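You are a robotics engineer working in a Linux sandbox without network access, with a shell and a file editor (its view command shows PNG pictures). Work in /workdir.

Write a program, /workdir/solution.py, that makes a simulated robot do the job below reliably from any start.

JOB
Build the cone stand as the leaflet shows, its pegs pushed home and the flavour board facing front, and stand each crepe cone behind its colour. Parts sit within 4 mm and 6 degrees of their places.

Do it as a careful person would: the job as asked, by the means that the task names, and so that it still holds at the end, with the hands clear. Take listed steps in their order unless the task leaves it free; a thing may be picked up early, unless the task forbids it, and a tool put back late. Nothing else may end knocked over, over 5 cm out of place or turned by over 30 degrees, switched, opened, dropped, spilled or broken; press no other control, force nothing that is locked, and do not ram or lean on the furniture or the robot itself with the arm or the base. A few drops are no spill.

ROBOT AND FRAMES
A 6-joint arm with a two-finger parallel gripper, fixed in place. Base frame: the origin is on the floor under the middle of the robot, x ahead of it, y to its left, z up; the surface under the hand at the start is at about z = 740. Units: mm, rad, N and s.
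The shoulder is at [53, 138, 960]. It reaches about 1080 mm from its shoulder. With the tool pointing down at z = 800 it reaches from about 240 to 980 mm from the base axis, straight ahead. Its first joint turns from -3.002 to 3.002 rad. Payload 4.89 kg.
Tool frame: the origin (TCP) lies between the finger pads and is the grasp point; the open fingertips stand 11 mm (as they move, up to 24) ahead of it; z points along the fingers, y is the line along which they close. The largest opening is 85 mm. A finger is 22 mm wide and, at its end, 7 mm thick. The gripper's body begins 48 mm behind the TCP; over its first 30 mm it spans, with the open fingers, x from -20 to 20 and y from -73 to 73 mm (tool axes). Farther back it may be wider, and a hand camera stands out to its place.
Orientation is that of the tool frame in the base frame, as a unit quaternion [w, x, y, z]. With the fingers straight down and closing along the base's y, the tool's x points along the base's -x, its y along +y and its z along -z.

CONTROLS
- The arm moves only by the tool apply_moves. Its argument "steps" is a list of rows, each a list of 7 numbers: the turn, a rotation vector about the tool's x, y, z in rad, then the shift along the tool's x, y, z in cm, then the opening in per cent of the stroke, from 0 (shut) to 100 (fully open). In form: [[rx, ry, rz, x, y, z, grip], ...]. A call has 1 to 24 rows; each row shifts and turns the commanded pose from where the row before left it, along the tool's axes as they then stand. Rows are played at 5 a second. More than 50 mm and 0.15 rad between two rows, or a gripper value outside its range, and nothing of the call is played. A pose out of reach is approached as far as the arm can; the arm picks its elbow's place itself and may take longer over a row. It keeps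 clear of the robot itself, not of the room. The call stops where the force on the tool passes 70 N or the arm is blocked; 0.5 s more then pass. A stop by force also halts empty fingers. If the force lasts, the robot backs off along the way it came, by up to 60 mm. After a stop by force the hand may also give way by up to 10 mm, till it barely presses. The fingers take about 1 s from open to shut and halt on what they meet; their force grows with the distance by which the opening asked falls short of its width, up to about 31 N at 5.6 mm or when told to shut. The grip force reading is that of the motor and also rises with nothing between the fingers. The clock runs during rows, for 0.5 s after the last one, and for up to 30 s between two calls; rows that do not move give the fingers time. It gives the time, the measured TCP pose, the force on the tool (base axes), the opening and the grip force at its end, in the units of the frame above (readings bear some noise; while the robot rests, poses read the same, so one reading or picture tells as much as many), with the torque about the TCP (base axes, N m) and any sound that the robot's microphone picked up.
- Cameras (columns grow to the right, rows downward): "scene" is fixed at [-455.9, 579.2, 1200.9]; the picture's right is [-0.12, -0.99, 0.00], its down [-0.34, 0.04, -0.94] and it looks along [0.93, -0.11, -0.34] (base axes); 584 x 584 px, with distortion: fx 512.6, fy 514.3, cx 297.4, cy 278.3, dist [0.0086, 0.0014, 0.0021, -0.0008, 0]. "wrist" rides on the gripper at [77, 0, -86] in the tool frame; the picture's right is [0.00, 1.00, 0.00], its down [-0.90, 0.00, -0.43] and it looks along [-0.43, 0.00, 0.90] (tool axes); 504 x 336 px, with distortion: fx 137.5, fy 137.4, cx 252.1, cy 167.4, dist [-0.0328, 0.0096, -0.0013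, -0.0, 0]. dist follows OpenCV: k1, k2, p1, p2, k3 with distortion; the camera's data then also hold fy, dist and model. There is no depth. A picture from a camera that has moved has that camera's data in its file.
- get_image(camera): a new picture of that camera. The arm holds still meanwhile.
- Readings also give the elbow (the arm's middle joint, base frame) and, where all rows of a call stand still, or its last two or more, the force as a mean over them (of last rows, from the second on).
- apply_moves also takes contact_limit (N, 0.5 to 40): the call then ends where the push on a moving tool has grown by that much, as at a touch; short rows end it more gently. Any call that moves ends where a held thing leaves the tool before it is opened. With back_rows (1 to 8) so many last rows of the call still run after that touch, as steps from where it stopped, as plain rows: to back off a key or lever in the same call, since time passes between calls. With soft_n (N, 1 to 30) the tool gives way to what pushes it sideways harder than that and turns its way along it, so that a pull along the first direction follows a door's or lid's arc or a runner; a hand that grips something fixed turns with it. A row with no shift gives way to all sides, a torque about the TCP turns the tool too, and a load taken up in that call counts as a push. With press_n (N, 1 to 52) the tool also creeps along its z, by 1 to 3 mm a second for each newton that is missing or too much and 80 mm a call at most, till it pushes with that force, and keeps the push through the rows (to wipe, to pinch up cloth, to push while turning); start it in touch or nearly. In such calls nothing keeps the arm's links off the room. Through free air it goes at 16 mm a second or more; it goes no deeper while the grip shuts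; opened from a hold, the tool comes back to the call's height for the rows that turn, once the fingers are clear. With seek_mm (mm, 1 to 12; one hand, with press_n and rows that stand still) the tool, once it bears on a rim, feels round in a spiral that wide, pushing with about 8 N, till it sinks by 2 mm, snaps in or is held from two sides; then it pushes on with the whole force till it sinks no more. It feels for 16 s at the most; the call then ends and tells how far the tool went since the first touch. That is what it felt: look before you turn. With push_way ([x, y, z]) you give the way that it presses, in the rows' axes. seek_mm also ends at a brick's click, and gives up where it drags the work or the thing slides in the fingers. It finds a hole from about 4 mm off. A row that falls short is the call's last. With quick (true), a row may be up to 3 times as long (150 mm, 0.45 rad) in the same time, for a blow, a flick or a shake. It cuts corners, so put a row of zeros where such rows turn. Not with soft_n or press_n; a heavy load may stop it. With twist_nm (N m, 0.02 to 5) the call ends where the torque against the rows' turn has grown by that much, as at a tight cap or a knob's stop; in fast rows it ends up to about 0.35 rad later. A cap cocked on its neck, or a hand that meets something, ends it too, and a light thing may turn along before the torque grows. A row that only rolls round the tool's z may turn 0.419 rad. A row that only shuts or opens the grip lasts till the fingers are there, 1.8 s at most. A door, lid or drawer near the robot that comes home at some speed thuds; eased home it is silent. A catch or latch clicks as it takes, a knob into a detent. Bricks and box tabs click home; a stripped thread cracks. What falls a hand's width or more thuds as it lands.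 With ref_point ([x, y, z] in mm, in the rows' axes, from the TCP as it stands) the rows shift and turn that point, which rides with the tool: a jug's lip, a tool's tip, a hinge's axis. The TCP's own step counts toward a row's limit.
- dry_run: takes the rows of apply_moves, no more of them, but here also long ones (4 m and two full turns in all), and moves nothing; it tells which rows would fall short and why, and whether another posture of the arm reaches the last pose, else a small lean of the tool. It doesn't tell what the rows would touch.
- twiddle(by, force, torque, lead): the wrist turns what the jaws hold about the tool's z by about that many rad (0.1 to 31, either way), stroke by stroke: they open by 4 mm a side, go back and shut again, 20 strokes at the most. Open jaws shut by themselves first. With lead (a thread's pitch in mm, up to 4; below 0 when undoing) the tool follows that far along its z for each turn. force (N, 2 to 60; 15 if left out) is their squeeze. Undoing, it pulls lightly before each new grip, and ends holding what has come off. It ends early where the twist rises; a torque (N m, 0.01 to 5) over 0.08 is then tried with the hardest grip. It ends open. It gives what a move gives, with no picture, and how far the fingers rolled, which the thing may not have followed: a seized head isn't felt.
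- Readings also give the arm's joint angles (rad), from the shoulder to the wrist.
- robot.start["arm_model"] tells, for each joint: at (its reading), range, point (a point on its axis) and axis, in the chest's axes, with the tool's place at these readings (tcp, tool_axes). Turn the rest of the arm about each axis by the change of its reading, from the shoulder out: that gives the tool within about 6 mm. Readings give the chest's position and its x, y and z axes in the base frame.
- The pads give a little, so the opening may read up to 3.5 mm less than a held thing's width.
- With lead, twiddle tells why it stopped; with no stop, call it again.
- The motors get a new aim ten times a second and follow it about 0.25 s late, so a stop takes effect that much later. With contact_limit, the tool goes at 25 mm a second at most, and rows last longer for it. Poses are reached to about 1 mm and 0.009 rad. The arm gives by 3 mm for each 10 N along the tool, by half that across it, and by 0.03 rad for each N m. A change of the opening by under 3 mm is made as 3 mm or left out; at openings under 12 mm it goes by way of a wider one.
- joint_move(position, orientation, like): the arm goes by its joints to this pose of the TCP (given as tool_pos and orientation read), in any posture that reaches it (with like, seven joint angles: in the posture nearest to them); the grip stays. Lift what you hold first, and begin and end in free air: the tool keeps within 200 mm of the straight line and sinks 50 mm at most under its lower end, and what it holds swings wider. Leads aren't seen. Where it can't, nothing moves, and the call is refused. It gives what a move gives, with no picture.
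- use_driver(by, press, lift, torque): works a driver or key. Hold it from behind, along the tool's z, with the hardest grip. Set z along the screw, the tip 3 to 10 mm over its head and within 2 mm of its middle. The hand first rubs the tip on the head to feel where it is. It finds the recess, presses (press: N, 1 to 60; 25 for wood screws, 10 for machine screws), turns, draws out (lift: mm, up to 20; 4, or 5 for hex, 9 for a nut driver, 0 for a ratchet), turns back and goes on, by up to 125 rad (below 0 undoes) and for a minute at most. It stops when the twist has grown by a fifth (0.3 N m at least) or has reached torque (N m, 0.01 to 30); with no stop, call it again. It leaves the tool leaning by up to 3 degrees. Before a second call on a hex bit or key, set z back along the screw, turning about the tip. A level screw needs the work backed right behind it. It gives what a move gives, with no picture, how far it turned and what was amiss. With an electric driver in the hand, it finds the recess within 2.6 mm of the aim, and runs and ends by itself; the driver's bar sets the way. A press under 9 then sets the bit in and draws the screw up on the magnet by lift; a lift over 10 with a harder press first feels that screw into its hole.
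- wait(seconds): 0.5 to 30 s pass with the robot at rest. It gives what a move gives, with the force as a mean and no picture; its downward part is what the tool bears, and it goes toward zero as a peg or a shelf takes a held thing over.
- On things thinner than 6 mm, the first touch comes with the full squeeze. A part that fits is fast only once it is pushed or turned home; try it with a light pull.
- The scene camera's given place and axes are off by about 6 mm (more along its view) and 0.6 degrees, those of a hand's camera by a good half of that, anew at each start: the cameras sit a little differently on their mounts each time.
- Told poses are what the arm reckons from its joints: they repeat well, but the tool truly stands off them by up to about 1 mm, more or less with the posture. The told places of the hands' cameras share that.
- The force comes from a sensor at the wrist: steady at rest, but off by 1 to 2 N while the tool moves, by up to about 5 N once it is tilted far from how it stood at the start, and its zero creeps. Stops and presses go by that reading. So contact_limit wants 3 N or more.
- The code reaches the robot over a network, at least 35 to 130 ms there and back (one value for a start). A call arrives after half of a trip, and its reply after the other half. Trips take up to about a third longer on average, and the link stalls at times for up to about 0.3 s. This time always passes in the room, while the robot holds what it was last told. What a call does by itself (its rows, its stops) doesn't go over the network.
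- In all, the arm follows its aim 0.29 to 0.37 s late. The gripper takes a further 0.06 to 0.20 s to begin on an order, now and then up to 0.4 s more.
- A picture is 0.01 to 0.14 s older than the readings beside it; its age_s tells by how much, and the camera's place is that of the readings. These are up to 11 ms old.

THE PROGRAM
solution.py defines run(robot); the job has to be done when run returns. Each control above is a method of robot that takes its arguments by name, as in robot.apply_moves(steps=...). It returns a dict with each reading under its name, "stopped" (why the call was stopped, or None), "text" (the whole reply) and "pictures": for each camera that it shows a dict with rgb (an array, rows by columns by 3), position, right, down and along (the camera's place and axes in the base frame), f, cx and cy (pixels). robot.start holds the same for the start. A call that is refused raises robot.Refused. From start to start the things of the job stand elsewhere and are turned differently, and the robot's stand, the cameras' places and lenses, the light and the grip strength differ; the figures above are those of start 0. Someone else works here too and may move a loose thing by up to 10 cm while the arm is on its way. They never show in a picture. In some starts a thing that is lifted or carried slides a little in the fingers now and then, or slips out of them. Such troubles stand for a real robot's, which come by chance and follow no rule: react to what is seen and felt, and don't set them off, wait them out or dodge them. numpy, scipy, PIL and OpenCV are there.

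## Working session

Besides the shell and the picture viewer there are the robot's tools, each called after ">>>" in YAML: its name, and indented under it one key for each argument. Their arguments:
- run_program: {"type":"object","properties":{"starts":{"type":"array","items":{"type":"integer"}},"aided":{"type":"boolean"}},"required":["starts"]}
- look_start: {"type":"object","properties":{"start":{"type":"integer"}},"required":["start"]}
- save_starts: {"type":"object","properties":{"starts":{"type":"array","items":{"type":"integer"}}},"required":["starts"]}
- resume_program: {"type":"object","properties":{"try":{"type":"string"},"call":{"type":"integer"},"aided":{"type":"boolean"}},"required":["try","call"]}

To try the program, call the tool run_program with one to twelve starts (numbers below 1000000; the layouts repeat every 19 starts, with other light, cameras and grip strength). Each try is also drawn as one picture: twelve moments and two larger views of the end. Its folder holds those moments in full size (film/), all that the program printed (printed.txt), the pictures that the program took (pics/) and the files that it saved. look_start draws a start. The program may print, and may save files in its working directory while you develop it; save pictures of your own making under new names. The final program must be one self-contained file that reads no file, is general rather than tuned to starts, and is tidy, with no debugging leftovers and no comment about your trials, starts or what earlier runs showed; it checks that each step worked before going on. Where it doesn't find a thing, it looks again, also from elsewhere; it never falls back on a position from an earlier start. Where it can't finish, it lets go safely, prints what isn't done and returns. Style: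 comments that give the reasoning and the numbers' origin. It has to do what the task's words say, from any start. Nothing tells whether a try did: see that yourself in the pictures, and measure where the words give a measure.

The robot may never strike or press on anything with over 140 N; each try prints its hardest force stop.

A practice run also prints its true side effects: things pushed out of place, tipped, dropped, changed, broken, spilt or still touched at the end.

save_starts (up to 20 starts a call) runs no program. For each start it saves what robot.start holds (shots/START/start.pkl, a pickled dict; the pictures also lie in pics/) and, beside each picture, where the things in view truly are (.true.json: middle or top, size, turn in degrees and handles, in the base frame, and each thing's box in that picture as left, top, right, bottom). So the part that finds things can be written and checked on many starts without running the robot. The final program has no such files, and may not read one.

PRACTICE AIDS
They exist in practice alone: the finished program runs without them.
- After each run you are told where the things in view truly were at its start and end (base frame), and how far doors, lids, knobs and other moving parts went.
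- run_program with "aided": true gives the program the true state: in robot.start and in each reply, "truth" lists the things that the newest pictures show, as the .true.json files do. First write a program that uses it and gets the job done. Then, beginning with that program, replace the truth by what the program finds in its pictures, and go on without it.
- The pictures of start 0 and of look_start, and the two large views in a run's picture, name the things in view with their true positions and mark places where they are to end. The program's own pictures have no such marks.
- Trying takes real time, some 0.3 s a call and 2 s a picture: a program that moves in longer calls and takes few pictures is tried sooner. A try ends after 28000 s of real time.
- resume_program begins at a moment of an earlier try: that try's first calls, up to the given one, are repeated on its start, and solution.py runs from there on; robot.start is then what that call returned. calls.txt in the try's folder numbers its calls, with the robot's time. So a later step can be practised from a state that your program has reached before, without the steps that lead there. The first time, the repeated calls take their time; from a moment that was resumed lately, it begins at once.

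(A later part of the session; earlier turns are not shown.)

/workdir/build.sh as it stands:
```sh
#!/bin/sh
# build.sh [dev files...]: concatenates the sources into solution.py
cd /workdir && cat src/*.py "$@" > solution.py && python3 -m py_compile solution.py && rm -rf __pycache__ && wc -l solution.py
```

View /workdir/runs/035_start23/film.png

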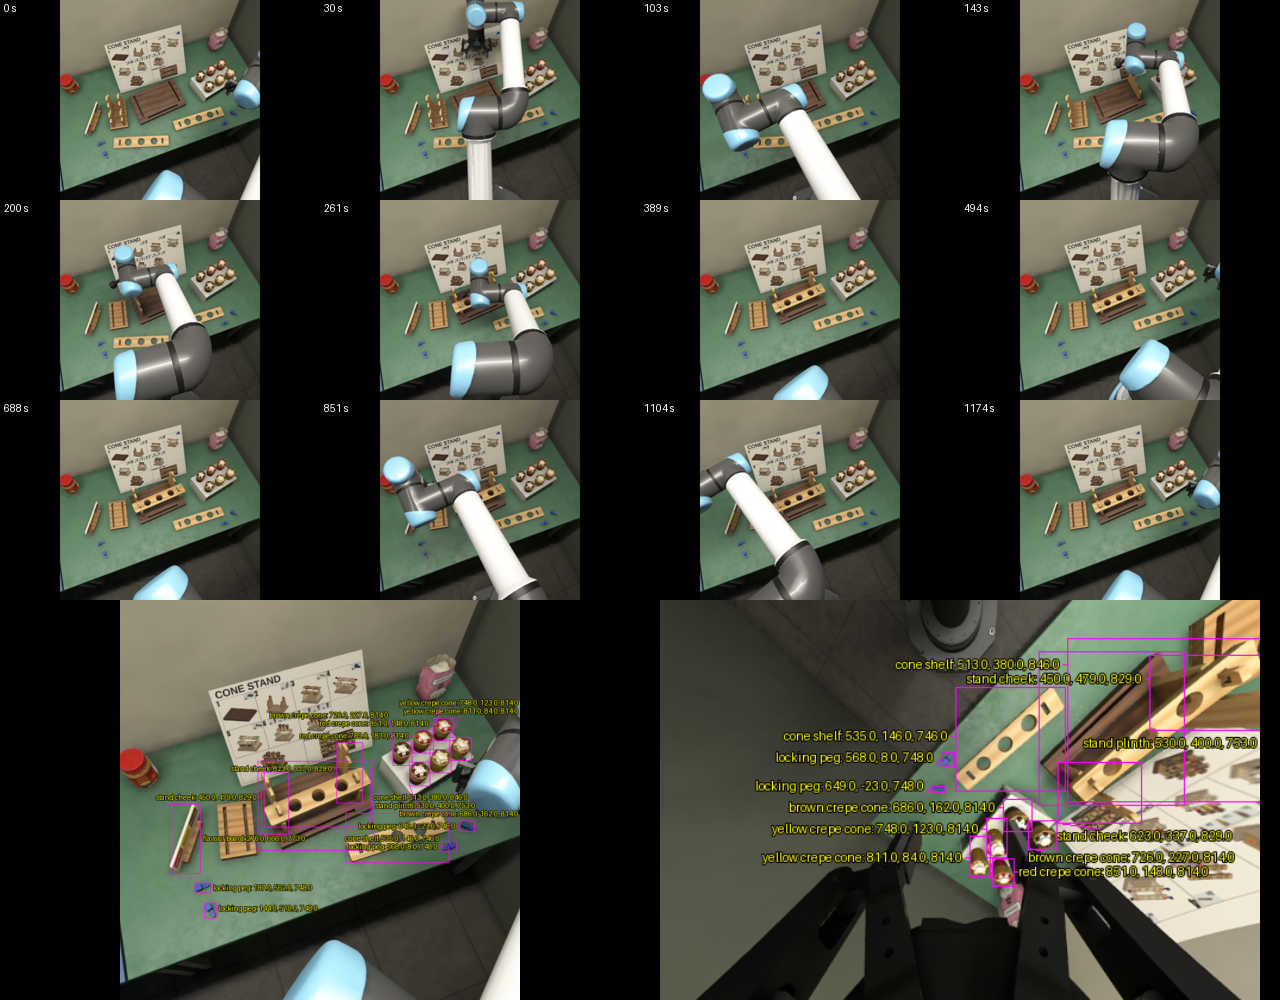

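```bash
cd /workdir && cat src/f_job.py
```

```text
# -------------------------------------------------------------------------------------- job

def slanted(end, rise):
    """Turns a long part about one of its ends so that the other one rises by so much."""
    return pose(end, rise / 2 / (end @ end) * np.cross(UP, end)) @ pose(-end)


class Job(Planner):
    """Takes the parts and puts them in their seats."""
    ATTEMPTS = 12  # for one step; each regrip and each search after a drop counts as one

    # ---------------------------------------------------------------------------- taking

    def choose(self, name, seat):
        """The loose part for this seat: one that has fallen, else the nearest."""
        for thing in self.loose:
            if not thing.known:
                self.search(thing)
        parts = [t for t in self.loose if t.name == name]
        unread = [t for t in parts if not t.colour
                  and (name == "cone" or name == "board" and self.upright(t))]
        if unread:
            place = np.mean([t.place for t in unread], 0)
            views = self.look_around(place, 230 if name == "board" else 300, 130)
            for thing in unread:
                thing.known = self.spot(thing, views)
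            if name == "board":
                self.read_board(unread[0], views)
            else:
                self.read_cones(unread, views)
            trace("colours", *[t.colour for t in unread])
            if not all(t.known and t.colour for t in unread):
                for thing in unread:
                    thing.colour = None
                raise Trouble(f"the colours of the {name} could not be read")
        if name == "cone":
            board = next(t for t in self.built if t.name == "board")
            parts = [t for t in parts
                     if t.colour == board.colour[round(seat[0, 3] / HOLE_PITCH) + 1]]
        if not parts:
            self.survey()
            raise Trouble(f"a {name} is missing")
        return min(parts, key=lambda t: (self.upright(t),
                                         norm(t.place - (self.plinth.at @ seat)[:3, 3])))

    def approach(self, thing, seat):
        """Comes down over the part in two stages, measuring it at each, till it is seen to stay
        where it is. Returns the grip, and the way back from it that clears the part."""
        for _ in range(5):
            grip = self.plan(thing, seat)
            self.arm.opening = grip.opening
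            skin = put(inv(grip.tool), thing.shape.skin)
            back = pose((skin[abs(skin[:, 0]) < 20, 2].min() - 8 - tip_reach(grip.opening)) * UP)
            # Right over the board the camera would see only its edge.
            aside = -40 * thing.at[:3, 1] * (thing.name == "board" and grip.width < 10)
            for height, slack in ((70, 8), (0, 3)):
                before = thing.at @ grip.tool
                view = self.look_from(shifted(before @ back, height * UP + aside))
                if not self.spot(thing, [view]):
                    thing.known = False
                    raise Trouble(f"the {thing.name} is no longer where it was")
                if thing.name == "cone" and not thing.colour:
                    raise Trouble("the cones have been moved")
                if norm(put(thing.at @ grip.tool, X * 30) - put(before, X * 30)) > slack:
                    break
            else:
                return grip, back
        raise Trouble(f"the {thing.name} could not be measured")

    def close(self, grip):
        """Closes the fingers and returns their width. A cone is felt for in steps, each from
        open, as the jaws leave out small changes. 1.1 N holds it without sliding; the nearer
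        the opening comes to the one that would crush it, the less force is made do with."""
        arm = self.arm
        if not grip.shut:
            return arm.grip(0)
        for more, enough in ((.7, 1.8), (.3, 1.1), (.1, .9), (-.1, .5)):
            arm.grip(grip.shut + more)
            trace("closing", arm.opening, arm.width, arm.reading["gripper_force"])
            if arm.reading["gripper_force"] >= enough:
                return arm.width
            arm.grip(grip.opening)
        return arm.grip(grip.shut - .3)

    def take(self, thing, seat):
        arm = self.arm
        grip, back = self.approach(thing, seat)
        tool = thing.at @ grip.tool
        thing.known = False  # till it is held, as the fingers may upset it
        arm.move(tool @ back, step=20)
        if not arm.go(tool, step=5, contact_limit=6):
            if norm((arm.at - tool)[:3, 3]) > 3:
                raise Trouble(f"the fingers met something on their way to the {thing.name}")
            arm.by(pose(2 * UP))  # off the table: the fingertips advance as they shut
        width = self.close(grip)
        trace("gripped", width, arm.reading["gripper_force"], arm.force)
        if abs(width - grip.width) > 2.5:
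            raise Trouble(f"the fingers missed the {thing.name}")
        self.loose.remove(thing)
        left_behind = thing.copy()
        self.held, self.grip, self.hold = thing, grip, inv(arm.at) @ thing.at
        self.square()
        thing.known, thing.sunk, arm.least_width = True, 0., grip.width - 2.6
        arm.move(shifted(arm.aim, min(LIFTS[thing.name], 80) * UP), step=10)
        trace("lifted", arm.width, arm.force)
        # A cone is held too lightly for the fingers to feel whether it has come along.
        view = self.look()
        if not self.see_held(view) and agreement([left_behind], [view], self.things) > SURE:
            raise Dropped(f"the {thing.name} has stayed behind")

    def release(self, known):
        """Books the held part as loose, at the pose in which it left the fingers."""
        thing, self.held, self.arm.least_width = self.held, None, -np.inf
        thing.at, thing.known = self.arm.at @ self.hold, known
        self.loose.append(thing)
        return thing

    def let_go(self, known=True):
        self.release(known)
        self.arm.grip(self.grip.width + 6)
        self.arm.move(self.arm.aim @ pose((self.grip.pads[2, 3] - 57) * UP), step=8)

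    def set_down(self, at):
        """Puts the held part down for the time being. It is looked at anew before it is used."""
        # A cone that goes back into the tray starts with its tip over its hole.
        above = shifted(at, (90 if self.held.name == "cone" and lean_of(at) < .1 else 25) * UP)
        self.see_held(self.look_from(above @ inv(self.hold)))
        self.bring(above, step=10)
        if self.bring(shifted(at, 8 * UP), step=5, contact_limit=3):
            self.poke(shifted(at, -12 * UP * (self.held.name != "cone")), 3)
        self.arm.by(pose(self.arm.force.clip(0, 3) * UP / 3))
        self.let_go(known=False)

    # --------------------------------------------------------------------------- placing

    def tool_for(self, seat, offset=(0, 0, 0)):
        """The tool pose that puts the held part at the seat, plus an offset in the stand's axes."""
        return self.plinth.at @ pose(offset) @ seat @ inv(self.hold)

    def miss(self, seat):
        """How far the held part stands from its seat, in the stand's axes."""
        return (inv(self.plinth.at) @ self.arm.at @ self.hold - seat)[:3, 3]

    def hover(self, seat, offset):
        """Brings the held part near its seat, and measures both till neither changes."""
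        for extra in (40, 0, 0, 0, 0):
            goal = self.tool_for(seat, offset + extra * UP)
            if goal[2, 2] > -.5:
                raise Trouble(f"the {self.held.name} has swung in the fingers")
            view = self.look_from(goal)
            self.see_held(view)
            if not self.see_stand([view]):
                self.see_stand(self.look_around(self.plinth.place, 440))
            elif not extra and norm((self.tool_for(seat, offset) - goal)[:3, 3]) < 1.5:
                return
        raise Trouble(f"the {self.held.name} could not be lined up")

    def bring(self, at, **options):
        """Moves the held part to this pose."""
        return self.arm.by(at @ inv(self.arm.at @ self.hold), **options)

    def poke(self, at, limit=4):
        """Moves the held part slowly to this pose, and tells whether it met nothing."""
        return self.bring(at, step=1.5, contact_limit=limit)

    def expect(self, seat, slack=4):
        """Checks that the held part has come to rest at its seat."""
        trace("after", self.miss(seat), self.arm.force, self.arm.torque)
        if norm(self.miss(seat)) > slack:
            self.arm.by(pose(35 * UP), step=4)
            raise Trouble(f"the {self.held.name} did not go home")

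    def near_end(self, end):
        """Of the held part's two ends, the one toward the camera."""
        return max(end, -end, key=lambda e: put(self.hold, e)[0])

    def dip(self, start, end, by):
        """Centres the held part's lower end at its start pose, and lowers it from there."""
        arm = self.arm
        arm.move(shifted(start @ inv(self.hold), 6 * UP), step=10)
        arm.centre(put(self.hold, end), put(start, end))
        trace("centred", put(inv(start) @ arm.at @ self.hold, end) - end, turn_of(inv(start) @ arm.at @ self.hold))
        return self.poke(shifted(arm.at @ self.hold, by))

    def find_groove(self, seat, lean, end, across, line_up):
        """Dips one corner of a plate into its groove, 4.5 mm short of the groove's end. The
        groove is 1.2 mm wider than the plate, so tries 0.8 mm apart can't step over it.
        Returns the pose in which the plate's foot is level with the rim."""
        for i, side in enumerate((0, .8, -.8, 1.6, -1.6, 2.4, -2.4)):
            if i in (0, 1, 3, 5):
                line_up()
            rim = self.plinth.at @ seat @ pose(side * across + GROOVE_DEPTH * UP, lean)
            start = rim @ pose(5 * UP - 4.5 * end / norm(end)) @ slanted(end, 15)
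            if self.dip(start, end, -(9.5 if norm(lean) else 12) * rim[:3, 2]):
                return rim
            self.arm.by(pose(12 * UP), step=4)
        raise Trouble(f"the {self.held.name} did not find its groove")

    def set_cheek(self, seat):
        """One corner first, then to that end of the groove, then level and down."""
        rim = self.find_groove(seat, 0 * X, 70 * Y, X,
                               lambda: self.hover(seat, (GROOVE_DEPTH + 14) * UP))
        self.bring(rim @ pose(.8 * Y - 7 * UP) @ slanted(70 * Y, 13), step=2)
        trace("wall", self.miss(seat), self.arm.force, self.arm.torque)
        self.poke(rim @ pose(1.2 * Y - 8 * UP), 6)
        self.poke(rim @ pose(-(GROOVE_DEPTH + 6) * UP), 8)
        self.expect(seat)

    def set_shelf(self, seat):
        """Onto one tenon after the other: the cheeks have play in their grooves, so the first
        one leans along when the second slot is brought over its tenon."""
        end = self.near_end(CHEEK_X * X)
        firsts, seconds = [0, .7, -.7, 1.4, -1.4], [0, .7, -.7, 1.4, -1.4]
        while firsts and seconds:
            self.hover(seat, (TENON_HEIGHT + 14) * UP + 55 * np.sign(seat[1, 3]) * Y)
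            top = self.plinth.at @ seat @ pose(TENON_HEIGHT * UP)
            second = top @ pose(seconds[0] * X)
            hold = self.hold
            if not (self.dip(top @ pose((firsts[0], 0, 3)) @ slanted(end, 9), end, -9 * UP)
                    and self.has_kept(hold)):
                firsts.pop(0)
            elif not (self.poke(second @ pose(-6 * UP) @ slanted(end, 9))
                      and self.poke(second @ pose(-7 * UP)) and self.has_kept(hold)):
                seconds.pop(0)
            else:
                self.poke(top @ pose(-(TENON_HEIGHT + 5) * UP), 8)
                return self.expect(seat)
            self.arm.by(pose(14 * UP), step=4)
        raise Trouble("the shelf did not find its tenons")

    def has_kept(self, hold):
        """A shelf whose end lands on a tenon turns in the pads before the force stops the move:
        by about 0.04 rad, where one that only rubs on the tenon turns by 0.01 at most."""
        self.see_held(self.look())
        return norm(turn_of(inv(hold) @ self.hold)) < .02

    def set_peg(self, seat):
        """Feels for the shelf with the peg, and slides it along the shelf till it binds. Its
        shank is 21 mm long, so it starts 25 mm out."""
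        arm, out = self.arm, seat[:3, 0]
        self.hover(seat, 27 * out + 14 * UP)
        if self.poke(self.plinth.at @ pose(25 * out - 8 * UP) @ seat, 3):
            arm.by(pose(self.plinth.at[:3, :3] @ (8 * out)), step=4)
            raise Trouble("the peg did not meet the shelf")
        height = self.miss(seat)[2]
        trace("height", height)
        self.hold = self.hold @ pose(-height * UP)
        pads = self.grip.pads[:3, 3]
        arm.centre(pads, put(self.tool_for(seat, 25 * out + .5 * UP), pads))
        # The stand begins to slide at about 6 N.
        self.poke(self.plinth.at @ pose(-1 * out + .5 * UP) @ seat, 4)
        trace("pushed", self.miss(seat))
        if self.miss(seat) @ out > 19:
            arm.by(pose(self.plinth.at[:3, :3] @ (12 * out)), step=3)
            raise Trouble("the peg did not enter its hole")

    def set_board(self, seat):
        """Leaning, the board goes 4.5 mm into its groove, where it stands by itself."""
        def line_up():
            # Seen edge-on, the board's height in the fingers is unsure by 5 mm. So it is felt,
            # on the strip of the plinth in front of the groove.
            self.hover(seat, (GROOVE_DEPTH + 14) * UP - 20 * Y)
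            strip = self.plinth.at @ seat @ pose(GROOVE_DEPTH * UP - 5.5 * Y, LEAN)
            self.bring(shifted(strip, 12 * UP), step=6)
            if self.poke(shifted(strip, -12 * UP)):
                raise Trouble("the board did not meet the plinth")
            error = self.miss(seat)[2] - GROOVE_DEPTH - 4 * LEAN[0]
            trace("felt", error)
            self.hold = self.hold @ pose(-error * UP)
            self.arm.by(pose(11 * UP), step=4)

        end = self.near_end(90 * X)
        rim = self.find_groove(seat @ pose(-.45 * Y), LEAN, end, Y, line_up)
        self.bring(rim @ pose(end / 150 - 4.5 * UP) @ slanted(end, 13), step=2)
        trace("wall", self.miss(seat), self.arm.force, self.arm.torque)
        self.poke(rim @ pose(end / 110 - 4.5 * UP), 6)
        trace("in", self.miss(seat), self.arm.force, self.arm.torque)

    def set_cone(self, seat):
        """The tip has 16 mm to spare all round, and the cone centres itself as it sinks."""
        self.hover(seat, (CONE_SINKS + 12) * UP)
        self.arm.move(self.tool_for(seat, 25 * UP), step=8, contact_limit=3)
        self.see_held(self.look())
        self.poke(self.plinth.at @ pose(-1 * UP) @ seat, 3)
        self.expect(seat, 7)

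    # ------------------------------------------------------------- pressing and checking

    def flat_hand(self, seat):
        """A function that gives the pose of the hand at a seat, with its fingertips at a point
        of the seat's frame and closing along its x, the way round that suits the last joint."""
        def tool(tips, width=0, yaw=QUARTER):
            return self.plinth.at @ seat @ Grip(0, width, tips, yaw).tool

        if abs(self.arm.posture(tool(0 * X))[1]) < 2.6:
            return tool
        return lambda tips, width=0: tool(tips, width, -QUARTER)

    def press_peg(self, peg, seat):
        """The stand is too light to take the push, so the fingers pinch the peg's head against
        the tenon. They pass over the shank, and follow the middle of what is between them.
        The peg is home when their opening is that of head and tenon together."""
        arm, tool, home = self.arm, self.flat_hand(seat), PEG_HEAD[1] - PEG_HEAD[0] + 9
        proud = max((inv(self.plinth.at @ seat) @ peg.at)[0, 3], 0)

        def pinch(proud):
            return tool((PEG_HEAD[1] + (proud - home) / 2, 0, 9.5), home)

        arm.opening = home + proud + 14
        self.see_stand([self.look_from(shifted(pinch(proud), 25 * UP))])
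        arm.move(shifted(pinch(proud), 15 * UP), step=10)
        arm.move(pinch(proud), step=3, contact_limit=6)
        for left in np.linspace(proud, 0, int(proud / 3.5) + 2):
            arm.opening = home + left
            arm.move(pinch(left), rest=2)
        width = arm.grip(0)
        trace("pinched", proud, width, arm.reading["gripper_force"], arm.force)
        arm.grip(width + 10)
        arm.move(shifted(arm.aim, 30 * UP), step=10)
        return abs(width - home) < 2.5

    def press_board(self, board, seat):
        """With shut fingers, pushes the board upright so that it sinks, and presses on both of
        its ends to feel their height. An end that rides on the rim is pushed off it."""
        arm, tool, top = self.arm, self.flat_hand(seat), BOARD_HEIGHT

        def nudge(start, end):
            self.travel(tool((*start, top + 30)))
            arm.move(tool((*start, top + 3)), step=5, contact_limit=4)
            arm.go(tool((*end, top + 3)), step=2, contact_limit=4)
            arm.move(tool((*np.add(start, end) / 2, top + 30)), step=8)

        def height(x):
            arm.move(tool((x, -9, top + 30)), step=15)
            if arm.go(tool((x, -9, top + 8)), step=5, contact_limit=4):
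                arm.go(tool((x, -9, top - 4)), step=2, contact_limit=6)
            felt = (arm.at - tool((x, -9, top)))[2, 3]
            arm.move(tool((x, -9, top + 30)), step=10)
            return felt

        arm.opening = 0.
        self.see_stand([self.look_from(tool((0, -36, top + 60)))])
        # A finger is 22 mm wide, and the two are 14 mm thick together.
        nudge((0, -36), (0, -16.5))
        for _ in range(2):
            left, right = height(-60), height(60)
            trace("board top", left, right)
            if abs(left - right) < 5:
                break
            side = np.sign(right - left)
            trace("BOARD HIGH", left, right)
            nudge((side * 110, -9), (side * 96.5, -9))
        return max(abs(left), abs(right)) < 2.5

    def sits(self, thing, seat, views=None):
        """Whether the part is seen in its seat."""
        if not views:
            views = [self.look_from(shifted(self.arm.aim, 15 * UP))]
            self.see_stand(views)
        trial, others = thing.copy(self.plinth.at @ seat), self.without(thing)
        unmoved = agreement([trial], views, others)
        score = fit([trial], views, others, (3, 3, 3, .03, .03, .03), frame=level(trial.middle))
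        shift, turn = trial.offset(self.plinth.at @ seat)
        trace("sits", unmoved, score, shift, turn)
        shift[2] /= thing.shape.rough  # seen from above, a cone's height is unsure
        return unmoved > max(SEEN, score - .1) or score > SEEN and norm(shift) < 4.5 and turn < .09

    def nearly_seated(self, thing, seat):
        """Whether a loose part lies so near its seat that at most a push is lacking."""
        shift, turn = thing.offset(self.plinth.at @ seat)
        middle, slack, slant = {"peg": ((8.5, 0, 0), (11, 2.5, 3), .15),
                                "board": ((0, -4, 7), (6, 8, 10), .3)}.get(thing.name, (0, 3, .08))
        return turn < slant and all(abs(shift @ (self.plinth.at @ seat)[:3, :3] - middle) < slack)

    def unbuild(self, thing):
        trace("UNBUILD", thing.name)
        self.built.remove(thing)
        self.loose.append(thing)
        thing.known = False

    def review(self):
        """Looks the stand over, and takes back steps whose parts have been upset. Only those of
        the kind that came last can be: the others are held by what came after them."""
        exposed = [t for t in self.built
                   if t.name == self.built[-1].name and t.name in ("cheek", "shelf", "cone")]
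        if exposed:
            views = self.look_around(self.plinth.place, 400)
            self.see_stand(views)
            for thing in exposed:
                if not self.sits(thing, STEPS[thing.step][1], views):
                    self.unbuild(thing)

    # ----------------------------------------------------------------------------- steps

    def open_steps(self):
        return sorted(set(range(len(STEPS))) - {thing.step for thing in self.built})

    def attempt(self, step):
        """Brings a part to this step's seat, or to a stop on its way there."""
        name, seat = STEPS[step]
        thing = self.held or self.choose(name, seat)
        if self.held or not self.nearly_seated(thing, seat):
            if not self.held:
                self.take(thing, seat)
            seat, stop = self.destination(seat)
            if seat is None:
                return self.set_down(stop)
            getattr(self, "set_" + name)(seat)
            self.let_go()
        self.loose.remove(thing)
        self.built.append(thing)
        thing.step, done = step, False
        try:
            done = getattr(self, "press_" + name, self.sits)(thing, seat)
        finally:
            if done:
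                thing.at = self.plinth.at @ seat
            else:
                self.unbuild(thing)

    def recover(self, trouble):
        """Gets the hand clear after a failed attempt."""
        arm = self.arm
        if isinstance(trouble, Dropped) and self.held:
            if self.held.name != "cone" or not self.see_held(self.look()):
                thing = self.release(known=False)
                thing.at = shifted(thing.at, (self.table - thing.skin[:, 2].min()) * UP)
        if not self.held and self.gaps(arm.at, arm.width, arm.width, self.obstacles()).min() < 60:
            arm.grip(min(arm.width + 8, 85))
            arm.go(arm.pulled_in(shifted(arm.aim @ pose(-30 * UP), 60 * UP)), step=15)

    def build(self):
        """Works through the open steps, and looks the stand over after a drop and at the end."""
        self.survey()
        attempts, reviews, trouble = [0] * len(STEPS), 0, None
        while self.open_steps():
            step = self.open_steps()[0]
            attempts[step] += 1
            if attempts[step] > self.ATTEMPTS:
                raise Trouble(f"the {STEPS[step][0]} could not be put in its place")
            try:
                if trouble:
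                    last, trouble = trouble, None
                    self.recover(last)
                    if isinstance(last, Dropped):
                        self.review()
                        step = self.open_steps()[0]
                self.attempt(step)
                if not self.open_steps() and reviews < 2:
                    reviews += 1
                    self.review()
            except Trouble as error:
                trace("DROPPED" if isinstance(error, Dropped) else "TROUBLE", STEPS[step][0], error, self.arm.at[:3, 3])
                trouble = error

    def withdraw(self):
        """Puts down what is still held, and takes the hand back to where it began."""
        try:
            self.recover(None)
            if self.held:
                holes = [at for at in self.holes if self.held.name == "cone"
                         and not self.is_taken(self.held.copy(at))]
                self.set_down(self.easiest(self.held, holes[0], self.grip, self.obstacles(),
                                           tool=inv(self.hold))[1] if holes else self.as_it_hangs())
            self.travel(tool_pose(self.arm.robot.start))
        except Trouble as trouble:
            self.recover(trouble)


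def run(robot):
    job = Job(robot)
    try:
        job.build()
    except Trouble as trouble:
        print(f"Stopped, as {trouble}.")
    job.withdraw()
    lacking = [STEPS[step][0] for step in job.open_steps()]
    print(f"Not in place: {', '.join(lacking)}." if lacking else "The stand is built and filled.")
```

```bash
cd /workdir && ./build.sh dev/hook.py && cat src/d_scene.py
```

```text
2302 solution.py


# ------------------------------------------------------------------------------------ scene

MIDDLE = np.array([480., 400.])  # of the area that the arm reaches on the table
COUNTS = {"shelf": 2, "cheek": 2, "board": 1, "peg": 4, "cone": 6}
FLAVOURS = ["red", "yellow", "brown"]
# Shares of edge points that agree. Right fits reach 0.65 to 0.95 and wrong ones mostly under
# 0.5, but a shelf that is off by one hole reaches 0.7.
SEEN, SURE = .58, .8
# How far a part may turn out to sit differently in the pads: mm across, along the closing line
# and down, then rad about these. A peg is too small to be measured there, and the board shows
# only its edge; their heights are felt instead.
PLAY = {"cheek": (4, .4, 4, .01, .04, .01), "shelf": (4, .4, 4, .002, .04, .002),
        "cone": (4, .4, 4, .05, .04, .05)}


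def favourite(scores):
    """The index of the best score; the first, which stands for no change, wins a near tie."""
    return int(np.argmax(np.array(scores) - .03 * (np.arange(len(scores)) > 0)))


def groove_darkness(views, plinth):
    """How much darker than the wood behind it the board's groove is, if the plinth lies at
    about this pose. The groove is sought up to 8 mm to either side."""
    strip = np.stack(np.meshgrid(np.arange(-80, 81, 8), np.arange(-8, 25, 2) + BOARD_Y,
                                 [PLINTH_TOP]), -1)[:, :, 0]
    lights = [np.median(view.sample("tint", put(plinth, strip))[..., 2], 1) for view in views]
    return np.median([np.median(light[-5:]) - light[:9].min() for light in lights])


def share_out(names, red, yellow):
    """Gives each of some things one of the names, by how red and how yellow it looks."""
    merit = np.array([{"red": red, "yellow": yellow, "brown": 0 * red}[name] for name in names])
    return [names[i] for i in linear_sum_assignment(merit.T, maximize=True)[1]]


class Scene:
    """What is known of the table, and the looks and moves that keep it up to date."""
    HIGH = 255.  # over the table: the empty hand clears the back row of cones, at 216 mm

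    def __init__(self, robot):
        self.arm = Arm(robot)
        self.table = 740.
        self.plinth, self.ground = None, None
        self.loose, self.built, self.fixtures = [], [], []
        self.holes = []  # of the tray, as the poses of the cones that stood in them
        self.held, self.grip, self.hold = None, None, None  # hold: the part's pose in the tool

    @property
    def things(self):
        return [t for t in [self.plinth] + self.built + self.loose + self.fixtures
                if t and t.known]

    def without(self, thing):
        return [t for t in self.things if t is not thing]

    def obstacles(self, thing=None):
        """Points on all other things; those that are being sought may still be where they were."""
        guessed = [t for t in self.loose if not t.known and t is not thing]
        return np.vstack([np.zeros((1, 3))] + [t.skin for t in self.without(thing) + guessed])

    def upright(self, thing):
        """Whether the part stands as the kit is laid out."""
        return (lean_of(thing.at) < .06
                and abs(thing.place[2] - self.table - KINDS[thing.name].foot) < 6)

    # ---------------------------------------------------------------------------- moving

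    def gaps(self, tool, width, opening, points):
        """How far each box of the hand, and last the wrist, is from the points and the table."""
        links = self.arm.posture(tool)[3]
        wrist = min(cdist(links, points[::4]).min(), links[:, 2].min() - self.table)
        near = points[cdist(points, tool[None, :3, 3] - 90 * tool[:3, 2])[:, 0] < 180]
        return np.r_[box_gaps(hand_boxes(width, opening), tool, near, self.table),
                     wrist - Arm.GIRTH]

    def headroom(self, goal):
        """The height at which the tool crosses to the goal, 20 mm clear of everything. A part is
        carried no higher than that, so that it hasn't far to fall."""
        arm, points, cell = self.arm, self.obstacles(), 5
        heights = np.full((600, 600), self.table, np.float32)
        np.maximum.at(heights, tuple((points[:, :2].T / cell + 300).astype(int)), points[:, 2])
        heights = cv2.dilate(heights, np.ones((9, 9)))
        moving = np.vstack([hand_points(arm.width), hand_points(arm.opening)]
                           + ([put(self.hold, self.held.shape.skin)] if self.held else []))
        ball = Arm.GIRTH * np.c_[circle(0, 0, .7, 8), -np.ones(8)]
        far = norm((goal - arm.aim)[:2, 3]) > 200
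        needed = [self.table + self.HIGH * (far and not self.held)]
        for at in arm.way(goal, 15):
            points = np.vstack([put(at, moving), *(arm.posture(at)[3][:, None] + ball)])
            below = heights[tuple((points[:, :2].T / cell + 300).astype(int))]
            needed.append(at[2, 3] + (below - points[:, 2]).max() + 20)
        return max(needed)

    def travel(self, goal):
        """Rises, crosses over what is in the way, and comes down at the goal."""
        arm = self.arm
        if norm((goal - arm.aim)[:2, 3]) > 15 or norm(turn_of(inv(goal) @ arm.aim)) > .15:
            height = self.headroom(goal)
            for end in (arm.aim, goal):
                if end[2, 3] < height:
                    arm.move(arm.pulled_in(shifted(end, (height - end[2, 3]) * UP)))
        arm.move(goal, rest=1)

    def look(self):
        view = self.arm.look()
        if self.held:
            self.held.at = view.tool @ self.hold
        return view

    def look_from(self, goal):
        self.travel(self.arm.pulled_in(goal))
        return self.look()

    def look_around(self, place, height, radius=115.):
        """Pictures from four sides of a place, with the camera this high over the table or as
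        much higher as keeps the hand 20 mm clear. It sits 77 mm beside and 86 mm over the TCP."""
        arm, points, views = self.arm, self.obstacles(), []
        if not self.held:
            arm.opening = 85.
        swing = arm.posture(down(place, 0))[0] + arm.random.uniform(-.3, .3)
        for yaw in swing + np.array([-2.3, -.77, .77, 2.3]):
            # A held part fills the picture's middle, so the place is then passed on one side.
            offset = put(level(0, yaw), (77 - radius, 120 * bool(self.held), 0))
            tool = arm.pulled_in(down((*(place + offset)[:2], self.table + height - 86), yaw))
            while self.gaps(tool, 0, 85, points).min() < 20:
                tool = arm.pulled_in(shifted(tool, 10 * UP))
            views.append(self.look_from(tool))
        return views

    def overview(self, shift=0.):
        """Pictures of the whole table from high above; a shift gives other points of view."""
        return [self.look_from(down((r - 600 * abs(shift)) * heading(az + shift)
                                    + (self.table + 360) * UP, az + 3 * shift, tilt))
                for az, r, tilt in ((0, 640, 0), (.44, 600, 0), (.87, 600, 0), (1.31, 640, 0),
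                                    (1.22, 760, .26), (.73, 720, .26), (.26, 780, .26))]

    # ------------------------------------------------------------------------- surveying

    def survey(self):
        """Finds the parts that aren't known yet, their holders, the leaflet and the bare table.
        It looks up to three times, from other places each time."""
        views = []
        for shift in (0, .2, -.2):
            views += self.overview(shift)
            if not self.plinth:
                self.calibrate(find(KINDS["plinth"], views, self.table, MIDDLE, 620, 2))
            if self.plinth and all([self.discover(name, views) for name in COUNTS]):
                break
        if not self.plinth:
            raise Trouble("the plinth was not found")
        self.ground = Ground(views, self.table, [self.plinth] + self.loose)
        if self.fixtures:
            return
        self.fixtures = [t for _, t in find(KINDS["leaflet"], views, self.table, MIDDLE, 620, 1)]
        self.holes = [t.at for t in self.loose if t.name == "cone"]
        for kind, name, shape in (("cheek", "rack", RACK), ("board", "holder", HOLDER),
                                  ("cone", "tray", TRAY)):
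            parts = [t for t in self.loose if t.name == kind]
            if parts:
                places = np.array([t.place[:2] for t in parts])
                row = np.linalg.svd(places - places.mean(0))[2][0]
                yaw = np.arctan2(row[1], row[0]) if kind == "cone" else yaw_of(parts[0].at)
                self.fixtures.append(Thing(name, shape, level((*places.mean(0), self.table), yaw)))

    def calibrate(self, candidates):
        """Looks at the plinth in four postures, which gives the camera's true mount, the
        table's height, and the side of the plinth that has the board's groove."""
        arm = self.arm
        for _, plinth in candidates:
            swing = arm.posture(down(plinth.place, 0))[0]
            views = [self.look_from(shifted(down(plinth.place + 255 * UP, swing + turn, tilt),
                                            (50 - 280 * tilt) * heading(swing + turn)))
                     for turn, tilt in ((-1.9, 0), (0, .3), (0, -.45), (1.9, 0))]
            # It may have been moved since the overview.
            found = find(KINDS["plinth"], views, self.table, plinth.place, 130, 1)
            plinth.at = max(turned((found[0][1] if found else plinth).at, 2),
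                            key=lambda at: groove_darkness(views, at))
            calibrate(arm.mount, views, plinth)
            trace("calibration", [groove_darkness(views, at) for at in turned(plinth.at, 2)], [agreement([plinth], [view]) for view in views], plinth.place, arm.mount.error[:3, 3])
            if min(agreement([plinth], [view]) for view in views) > SURE:
                self.plinth, self.table = plinth, plinth.place[2]
                return
            arm.mount.error = np.eye(4)

    def is_taken(self, trial, thing=None):
        """Whether the table and the known things fill much of the room that a part would take
        up. Inside a thing lies what it hides from three sides."""
        skin = trial.skin
        taken = skin[:, 2] < self.table - 3
        for other in self.without(thing):
            if other.name == trial.name:
                taken |= KDTree(other.skin).query(skin)[0] < 4
            local = put(inv(other.at), skin)
            taken |= np.all([other.shape.hides(local, 1e4 * way) for way in (X, Y, UP)], 0)
        return taken.mean() > .4

    def discover(self, name, views):
        """Adds parts of this kind that aren't known yet. Tells whether all are known now."""
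        def missing():
            return COUNTS[name] - sum(t.name == name for t in self.built + self.loose)

        if missing():
            for _, thing in find(KINDS[name], views, self.table, MIDDLE, 620, COUNTS[name] + 3):
                score = fit([thing], views, self.things)
                trace("discover", name, score, thing.place)
                # From so far away the edges of a thin plate merge in a soft picture.
                if missing() and score > SEEN - .15 and not self.is_taken(thing):
                    self.loose.append(thing)
        return not missing()

    # ------------------------------------------------------------------------- following

    def spot(self, thing, views):
        """Measures a loose part anew, and seeks it nearby if it isn't where it was."""
        others = self.without(thing)
        best = thing.copy()
        score = fit([best], views, others, frame=level(thing.middle))
        for radius in (40, 130) if self.upright(thing) else ():
            for _, trial in find(KINDS[thing.name], views, self.table, thing.place, radius,
                                 COUNTS[thing.name] + 1):
                # A board looks alike both ways round, but is hardly turned far when it is moved.
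                if thing.name == "board":
                    trial.at = min(turned(trial.at, 2), key=lambda at: thing.offset(at)[1])
                agrees = fit([trial], views, others)
                if agrees > score + .05 and not self.is_taken(trial, thing):
                    best, score = trial, agrees
            if score > SURE:
                break
        trace("MOVED" if score > SEEN and norm(best.middle - thing.middle) > 9 else "spot", thing.name, score, best.middle - thing.middle)
        if score > SEEN:
            self.put_right(thing, best.at)
        return score > SEEN

    def put_right(self, thing, at):
        """Notes where a loose part has been found. If a cone stands in another place, the tray
        may have been moved, and it is no longer sure which cone is which."""
        moved = norm(at[:2, 3] - thing.place[:2]) > 20
        thing.at, thing.known = at, True
        thing.sunk = KINDS[thing.name].sunk * self.upright(thing)
        if moved and thing.name == "cone" and thing.sunk:
            for other in self.loose:
                other.colour = None if other.sunk else other.colour

    def settled(self, thing):
        """The part laid down exactly, if it is nearly in one of its ways of lying on the table,
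        or of standing in its holder."""
        place = (*thing.middle[:2], self.table)
        ways = [thing.copy(level(place, yaw_of(thing.at @ inv(rest))) @ rest)
                for rest in RESTS[thing.name] + [level(KINDS[thing.name].foot * UP)]
                if lean_of(thing.at @ inv(rest)) < .15]
        ways = [way for way in ways if norm(way.middle - thing.middle) < 5]
        return min(ways, key=lambda way: norm(way.middle - thing.middle), default=None)

    def guesses(self, thing, views, centre, radius):
        """Poses in which a part is likely to be: as it was, as the kit is laid out, or seated."""
        poses = [thing.at] + [self.plinth.at @ seat for name, seat in STEPS if name == thing.name]
        poses += [t.at for _, t in find(KINDS[thing.name], views, self.table, centre, radius,
                                        COUNTS[thing.name] + 1)]
        return [at for at in poses if abs(at[:2, 3] - centre[:2]).max() < radius]

    def locate(self, thing, views, centre, radius):
        """A part that may lie in any way within a square round the centre, or None. It has to
        fit the pictures' edges, and to fill room in which they show something new."""
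        others, trials = self.without(thing), []
        maps = [novelty(view, thing.name, others, self.ground) for view in views]
        for at in (self.guesses(thing, views, centre, radius)
                   + seek(thing, views, maps, self.table, centre, radius)[:10]):
            trial = Thing(thing.name, thing.shape, at)
            score = fit([trial], views, others, ANY_WAY, frame=level(trial.middle))
            if thing.name == "shelf" and trial.at[2, 2] < 0:
                trial.at = trial.at @ pose(SHELF_THICK * UP, np.pi * X)
            if thing.name == "cone":  # its x is made to point down, as in its way of lying
                trial.at = trial.at @ level(0, np.arctan2(-trial.at[2, 1], -trial.at[2, 0]))
            trials.append((score, trial))
            trial = self.settled(trial)
            if trial:
                trials.append((fit([trial], views, others, frame=level(trial.middle)) + .04, trial))
        trials = [(score, newness(trial, views, maps, others), trial) for score, trial in trials
                  if score > SEEN and not self.is_taken(trial, thing)]
        trials = sorted([t for t in trials if t[1] > .54], key=lambda t: -t[0] - t[1])
        trace("locate", thing.name, *[np.r_[s, f, t.middle, t.at[2, :3]] * (100, 100, 1, 1, 1, 1, 1, 1) for s, f, t in trials[:3]])
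        return trials[0][2] if trials else None

    def search(self, thing):
        """Looks for a part that has fallen or been moved: round the place where it was last,
        then all over the table. Where it is found, it is measured from close by."""
        size = np.ptp(thing.shape.skin, axis=0).max()
        last = np.r_[thing.middle[:2], self.table + 60]
        everywhere = [np.r_[MIDDLE + step, last[2]]
                      for step in itertools.product((-300, 0, 300), repeat=2)]
        for places in ([last], everywhere):
            views = self.overview() if places is everywhere else self.look_around(last, 360)
            self.see_stand(views)
            for place in sorted(places, key=lambda p: norm(p - last)):
                found = self.locate(thing, views, place, 170 + size / 2)
                if found:
                    close = self.look_around(found.middle,
                                             found.middle[2] - self.table + 130 + size / 2)
                    self.see_stand(close)
                    found = self.locate(found, close, found.middle, 30 + size * .7)
                if found:
                    self.put_right(thing, found.at)
                    if thing.name == "board":
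                        self.read_board(thing, close)
                    return
        raise Trouble(f"the {thing.name} was not found")

    def see_stand(self, views):
        """Measures the stand anew, and seeks it nearby if it has been moved."""
        frame = [self.plinth] + [t for t in self.built if t.name in ("cheek", "shelf")]
        others = [t for t in self.things if t not in frame] + [self.held] * bool(self.held)
        if min(norm(view.eye - self.plinth.place) for view in views) > 450:
            return False

        def attempt(at):
            change = at @ inv(self.plinth.at)
            group = [t.copy(change @ t.at) for t in frame]
            return fit(group, views, others, (8, 8, 1, 0, 0, .1)), group[0].at

        score, at = attempt(self.plinth.at)
        if score < SEEN:
            # The plinth looks much alike both ways round, but is hardly turned far.
            guesses = [min(turned(t.at, 2), key=lambda at: self.plinth.offset(at)[1])
                       for _, t in find(KINDS["plinth"], views, self.table, at[:3, 3], 130, 1)]
            guesses += [at @ level((x, y, 0), yaw) for x in (-15, 0, 15) for y in (-15, 0, 15)
                        for yaw in (-.07, 0, .07)]
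            score, at = max([(score, at)] + [attempt(g) for g in guesses], key=lambda a: a[0])
        change = at @ inv(self.plinth.at)
        trace("STAND" if score > SEEN and norm(at[:3, 3] - self.plinth.place) > 6 else "stand", score, (inv(self.plinth.at) @ at)[:3, 3], turn_of(change)[2])
        if score > SEEN:
            for thing in [self.plinth] + self.built:
                thing.at = change @ thing.at
        return score > SEEN

    def square(self):
        """Flat pads leave a held part no offset along, and no turn but about, the closing line."""
        across = self.hold[:3, :3] @ self.grip.tool[:3, 1]
        skew = Rotation.align_vectors([0, 1, 0], across)[0].as_rotvec()
        pads = self.grip.pads
        self.hold = pads @ pose(turn=skew) @ inv(pads) @ self.hold
        self.hold[1, 3] -= (self.hold @ self.grip.tool @ pads)[1, 3]

    def see_held(self, view):
        """Measures the part in the fingers. It may have slid down in them, or swung. Tells
        whether it was seen."""
        thing = self.held
        if thing.name not in PLAY:
            return True
        before = self.hold  # trace
        self.square()
        # A frame between the pads, with its y along the closing line and its z downward.
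        pads = view.tool @ self.grip.pads
        pads = pads @ pose(turn=np.arctan2(-pads[2, 0], -pads[2, 2]) * Y)

        def trials(slides, swings):
            between = inv(pads) @ view.tool @ self.hold
            return [thing.copy(pads @ pose(slid * UP, swung * Y) @ between)
                    for slid in slides for swung in swings]

        def best_of(trials):
            scores = [fit([t], [view], self.things, PLAY[thing.name], (3, 2, 1.5, 1.5), pads)
                      for t in trials]
            return max(scores), trials[favourite(scores)]

        score, best = best_of(trials((0, 4, 8, 12), (0, .05, -.05)))
        if score < SURE + .08:
            wider = (trials(range(-8, 40, 4), np.arange(-.3, .31, .06)) if thing.name == "cone"
                     else []) + trials((0, 5, 10, 15), np.arange(-1.6, 1.6, .04))
            other = best_of(sorted(wider, key=lambda t: -agreement([t], [view], self.things))[:8])
            if other[0] > max(score, SEEN) + .12:
                score, best = other
                trace("SWUNG", thing.name, score)
        if score > SEEN:
            self.hold = inv(view.tool) @ best.at
        thing.at = view.tool @ self.hold
        P = self.grip.pads  # trace
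        d = inv(P) @ self.hold @ inv(before) @ P  # trace
        trace("held", score, d[:3, 3], turn_of(d), (inv(P) @ self.hold @ self.grip.tool @ P)[:3, 3])
        return score > SEEN

    # --------------------------------------------------------------------------- colours

    def read_board(self, board, views):
        """Turns the board's pose so that its print is at the front and upright, and notes the
        colours. Each patch is about 50 mm wide, between 25 and 53 mm up."""
        # The blank back is even; on the front, yellow has far less blue than the others.
        board.colour, contrast = None, .2
        spots = np.array([(x, -4.6, z) for x in range(-15, 16, 5) for z in (36, 41, 46)])
        for at in turned(board.at, 2) + turned(board.at @ pose(BOARD_HEIGHT * UP, np.pi * X), 2):
            # At a grazing angle the print merges with the white edge.
            eyes = put(inv(at), [view.eye for view in views]) - board.shape.middle
            facing = [view for view, eye in zip(views, eyes) if -eye[1] > .25 * norm(eye)]
            patches = [samples("tint", facing, put(at, spots + x * X), [board] + self.things)
                       for x in (-58, 0, 58) if facing]
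            if min(map(len, patches), default=0) > 9:
                red, blue, _ = np.transpose([np.median(p, 0) for p in patches])
                trace("patches", red, blue)
                if np.ptp(blue) > contrast:
                    best, board.colour, contrast = at, share_out(FLAVOURS, red, -blue), np.ptp(blue)
        if board.colour:
            board.at = best

    def read_cones(self, cones, views):
        """Notes the cones' colours by the fruit round the cream. Against the table, only the red
        fruit is redder than 1, and only the yellow has no parts darker than -0.55."""
        fruit = np.vstack([np.c_[circle(0, 0, r), np.full(24, CONE.RIM + 1)] for r in (13, 16, 19)])
        seen = [samples("tint", views, put(cone.at, fruit), ()) for cone in cones]
        if min(map(len, seen)) < 50:
            return
        names = FLAVOURS * 2
        for other in self.built + self.loose:
            if other.name == "cone" and other not in cones and other.colour in names:
                names.remove(other.colour)
        red = np.array([np.quantile(s[:, 0], .9) for s in seen]) - 1
        yellow = np.array([np.quantile(s[:, 2], .2) for s in seen]) + .55
        trace("fruit", red, yellow)
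        for cone, colour in zip(cones, share_out(names, red, yellow)):
            cone.colour = colour
```

>>> run_program:
  starts: [23]
  aided: true

```text
start 23: the program ran to its end; ended at 1163 s after 647 calls; force stops 0; side effects: none; picture: runs/036_start23/film.png
truly, at the start (base frame, mm): stand plinth middle [530.0, 400.0, 753.0], turned -40.0 degrees; stand cheek middle [345.0, 584.0, 825.0], turned -55.0 degrees; stand cheek middle [377.0, 538.0, 825.0], turned -55.0 degrees; cone shelf middle [283.0, 376.0, 746.0], turned -62.0 degrees; locking peg middle [144.0, 510.0, 748.0], turned 62.0 degrees; locking peg middle [649.0, -23.0, 748.0], turned 87.0 degrees; red crepe cone middle [789.0, 187.0, 814.0], turned -32.0 degrees; yellow crepe cone middle [811.0, 84.0, 814.0], turned -32.0 degrees; brown crepe cone middle [686.0, 162.0, 814.0], turned -32.0 degrees; cone shelf middle [535.0, 146.0, 746.0], turned 133.0 degrees; locking peg middle [187.0, 562.0, 748.0], turned 137.0 degrees; locking peg middle [568.0, 8.0, 748.0], turned -43.0 degrees; red crepe cone middle [851.0, 148.0, 814.0], turned -32.0 degrees; yellow crepe cone middle [748.0, 123.0, 814.0], turned -32.0 degrees; brown crepe cone middle [726.0, 227.0, 814.0], turned -32.0 degrees; flavour board middle [276.0, 666.0, 773.0], turned 14.0 degrees
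truly, at the end (base frame, mm): stand plinth middle [530.0, 400.0, 753.0], turned -39.0 degrees; stand cheek middle [450.0, 480.0, 829.0], turned -39.0 degrees; stand cheek middle [624.0, 337.0, 829.0], turned -39.0 degrees; cone shelf middle [514.0, 380.0, 846.0], turned 141.0 degrees; locking peg middle [144.0, 510.0, 748.0], turned 62.0 degrees; locking peg middle [649.0, -23.0, 748.0], turned 87.0 degrees; red crepe cone middle [789.0, 187.0, 814.0], turned -32.0 degrees; yellow crepe cone middle [811.0, 84.0, 814.0], turned -32.0 degrees; brown crepe cone middle [686.0, 162.0, 814.0], turned -32.0 degrees; cone shelf middle [535.0, 146.0, 746.0], turned 133.0 degrees; locking peg middle [187.0, 562.0, 748.0], turned 137.0 degrees; locking peg middle [568.0, 8.0, 748.0], turned -43.0 degrees; red crepe cone middle [851.0, 148.0, 814.0], turned -32.0 degrees; yellow crepe cone middle [748.0, 123.0, 814.0], turned -32.0 degrees; brown crepe cone middle [726.0, 227.0, 814.0], turned -32.0 degrees; flavour board middle [276.0, 666.0, 773.0], turned 14.0 degrees
Stopped, as the shelf could not be put in its place.
Not in place: shelf, peg, peg, peg, peg, board, cone, cone, cone, cone, cone, cone.
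built 3 cpu 341 seen 15 worst shelf 82.9 cheek 1.9 board 385.0 peg 396.0 cone 341.7 tilt 0 bbbbbb TROUBLE shelf a shelf is missing [657.9 38.7 1099.3]|TROUBLE shelf a shelf is missing [659.1 39.3 1100.0]|TROUBLE shelf a shelf is missing [658.5 39.5 1099.5]|TROUBLE shelf a shelf is missing [659.2 39.8 1100.1]|TROUBLE shelf a shelf is missing [658.6 39.7 1100.3]|TROUBLE shelf a shelf is missing [659.2 39.8 1100.2]|TROUBLE shelf a shelf is missing [658.6 39.3 1099.8]|TROUBLE shelf a shelf is missing [659.2 39.3 1099.9]|TROUBLE shelf a shelf is missing [658.8 38.7 1100.0]|TROUBLE shelf a shelf i
```

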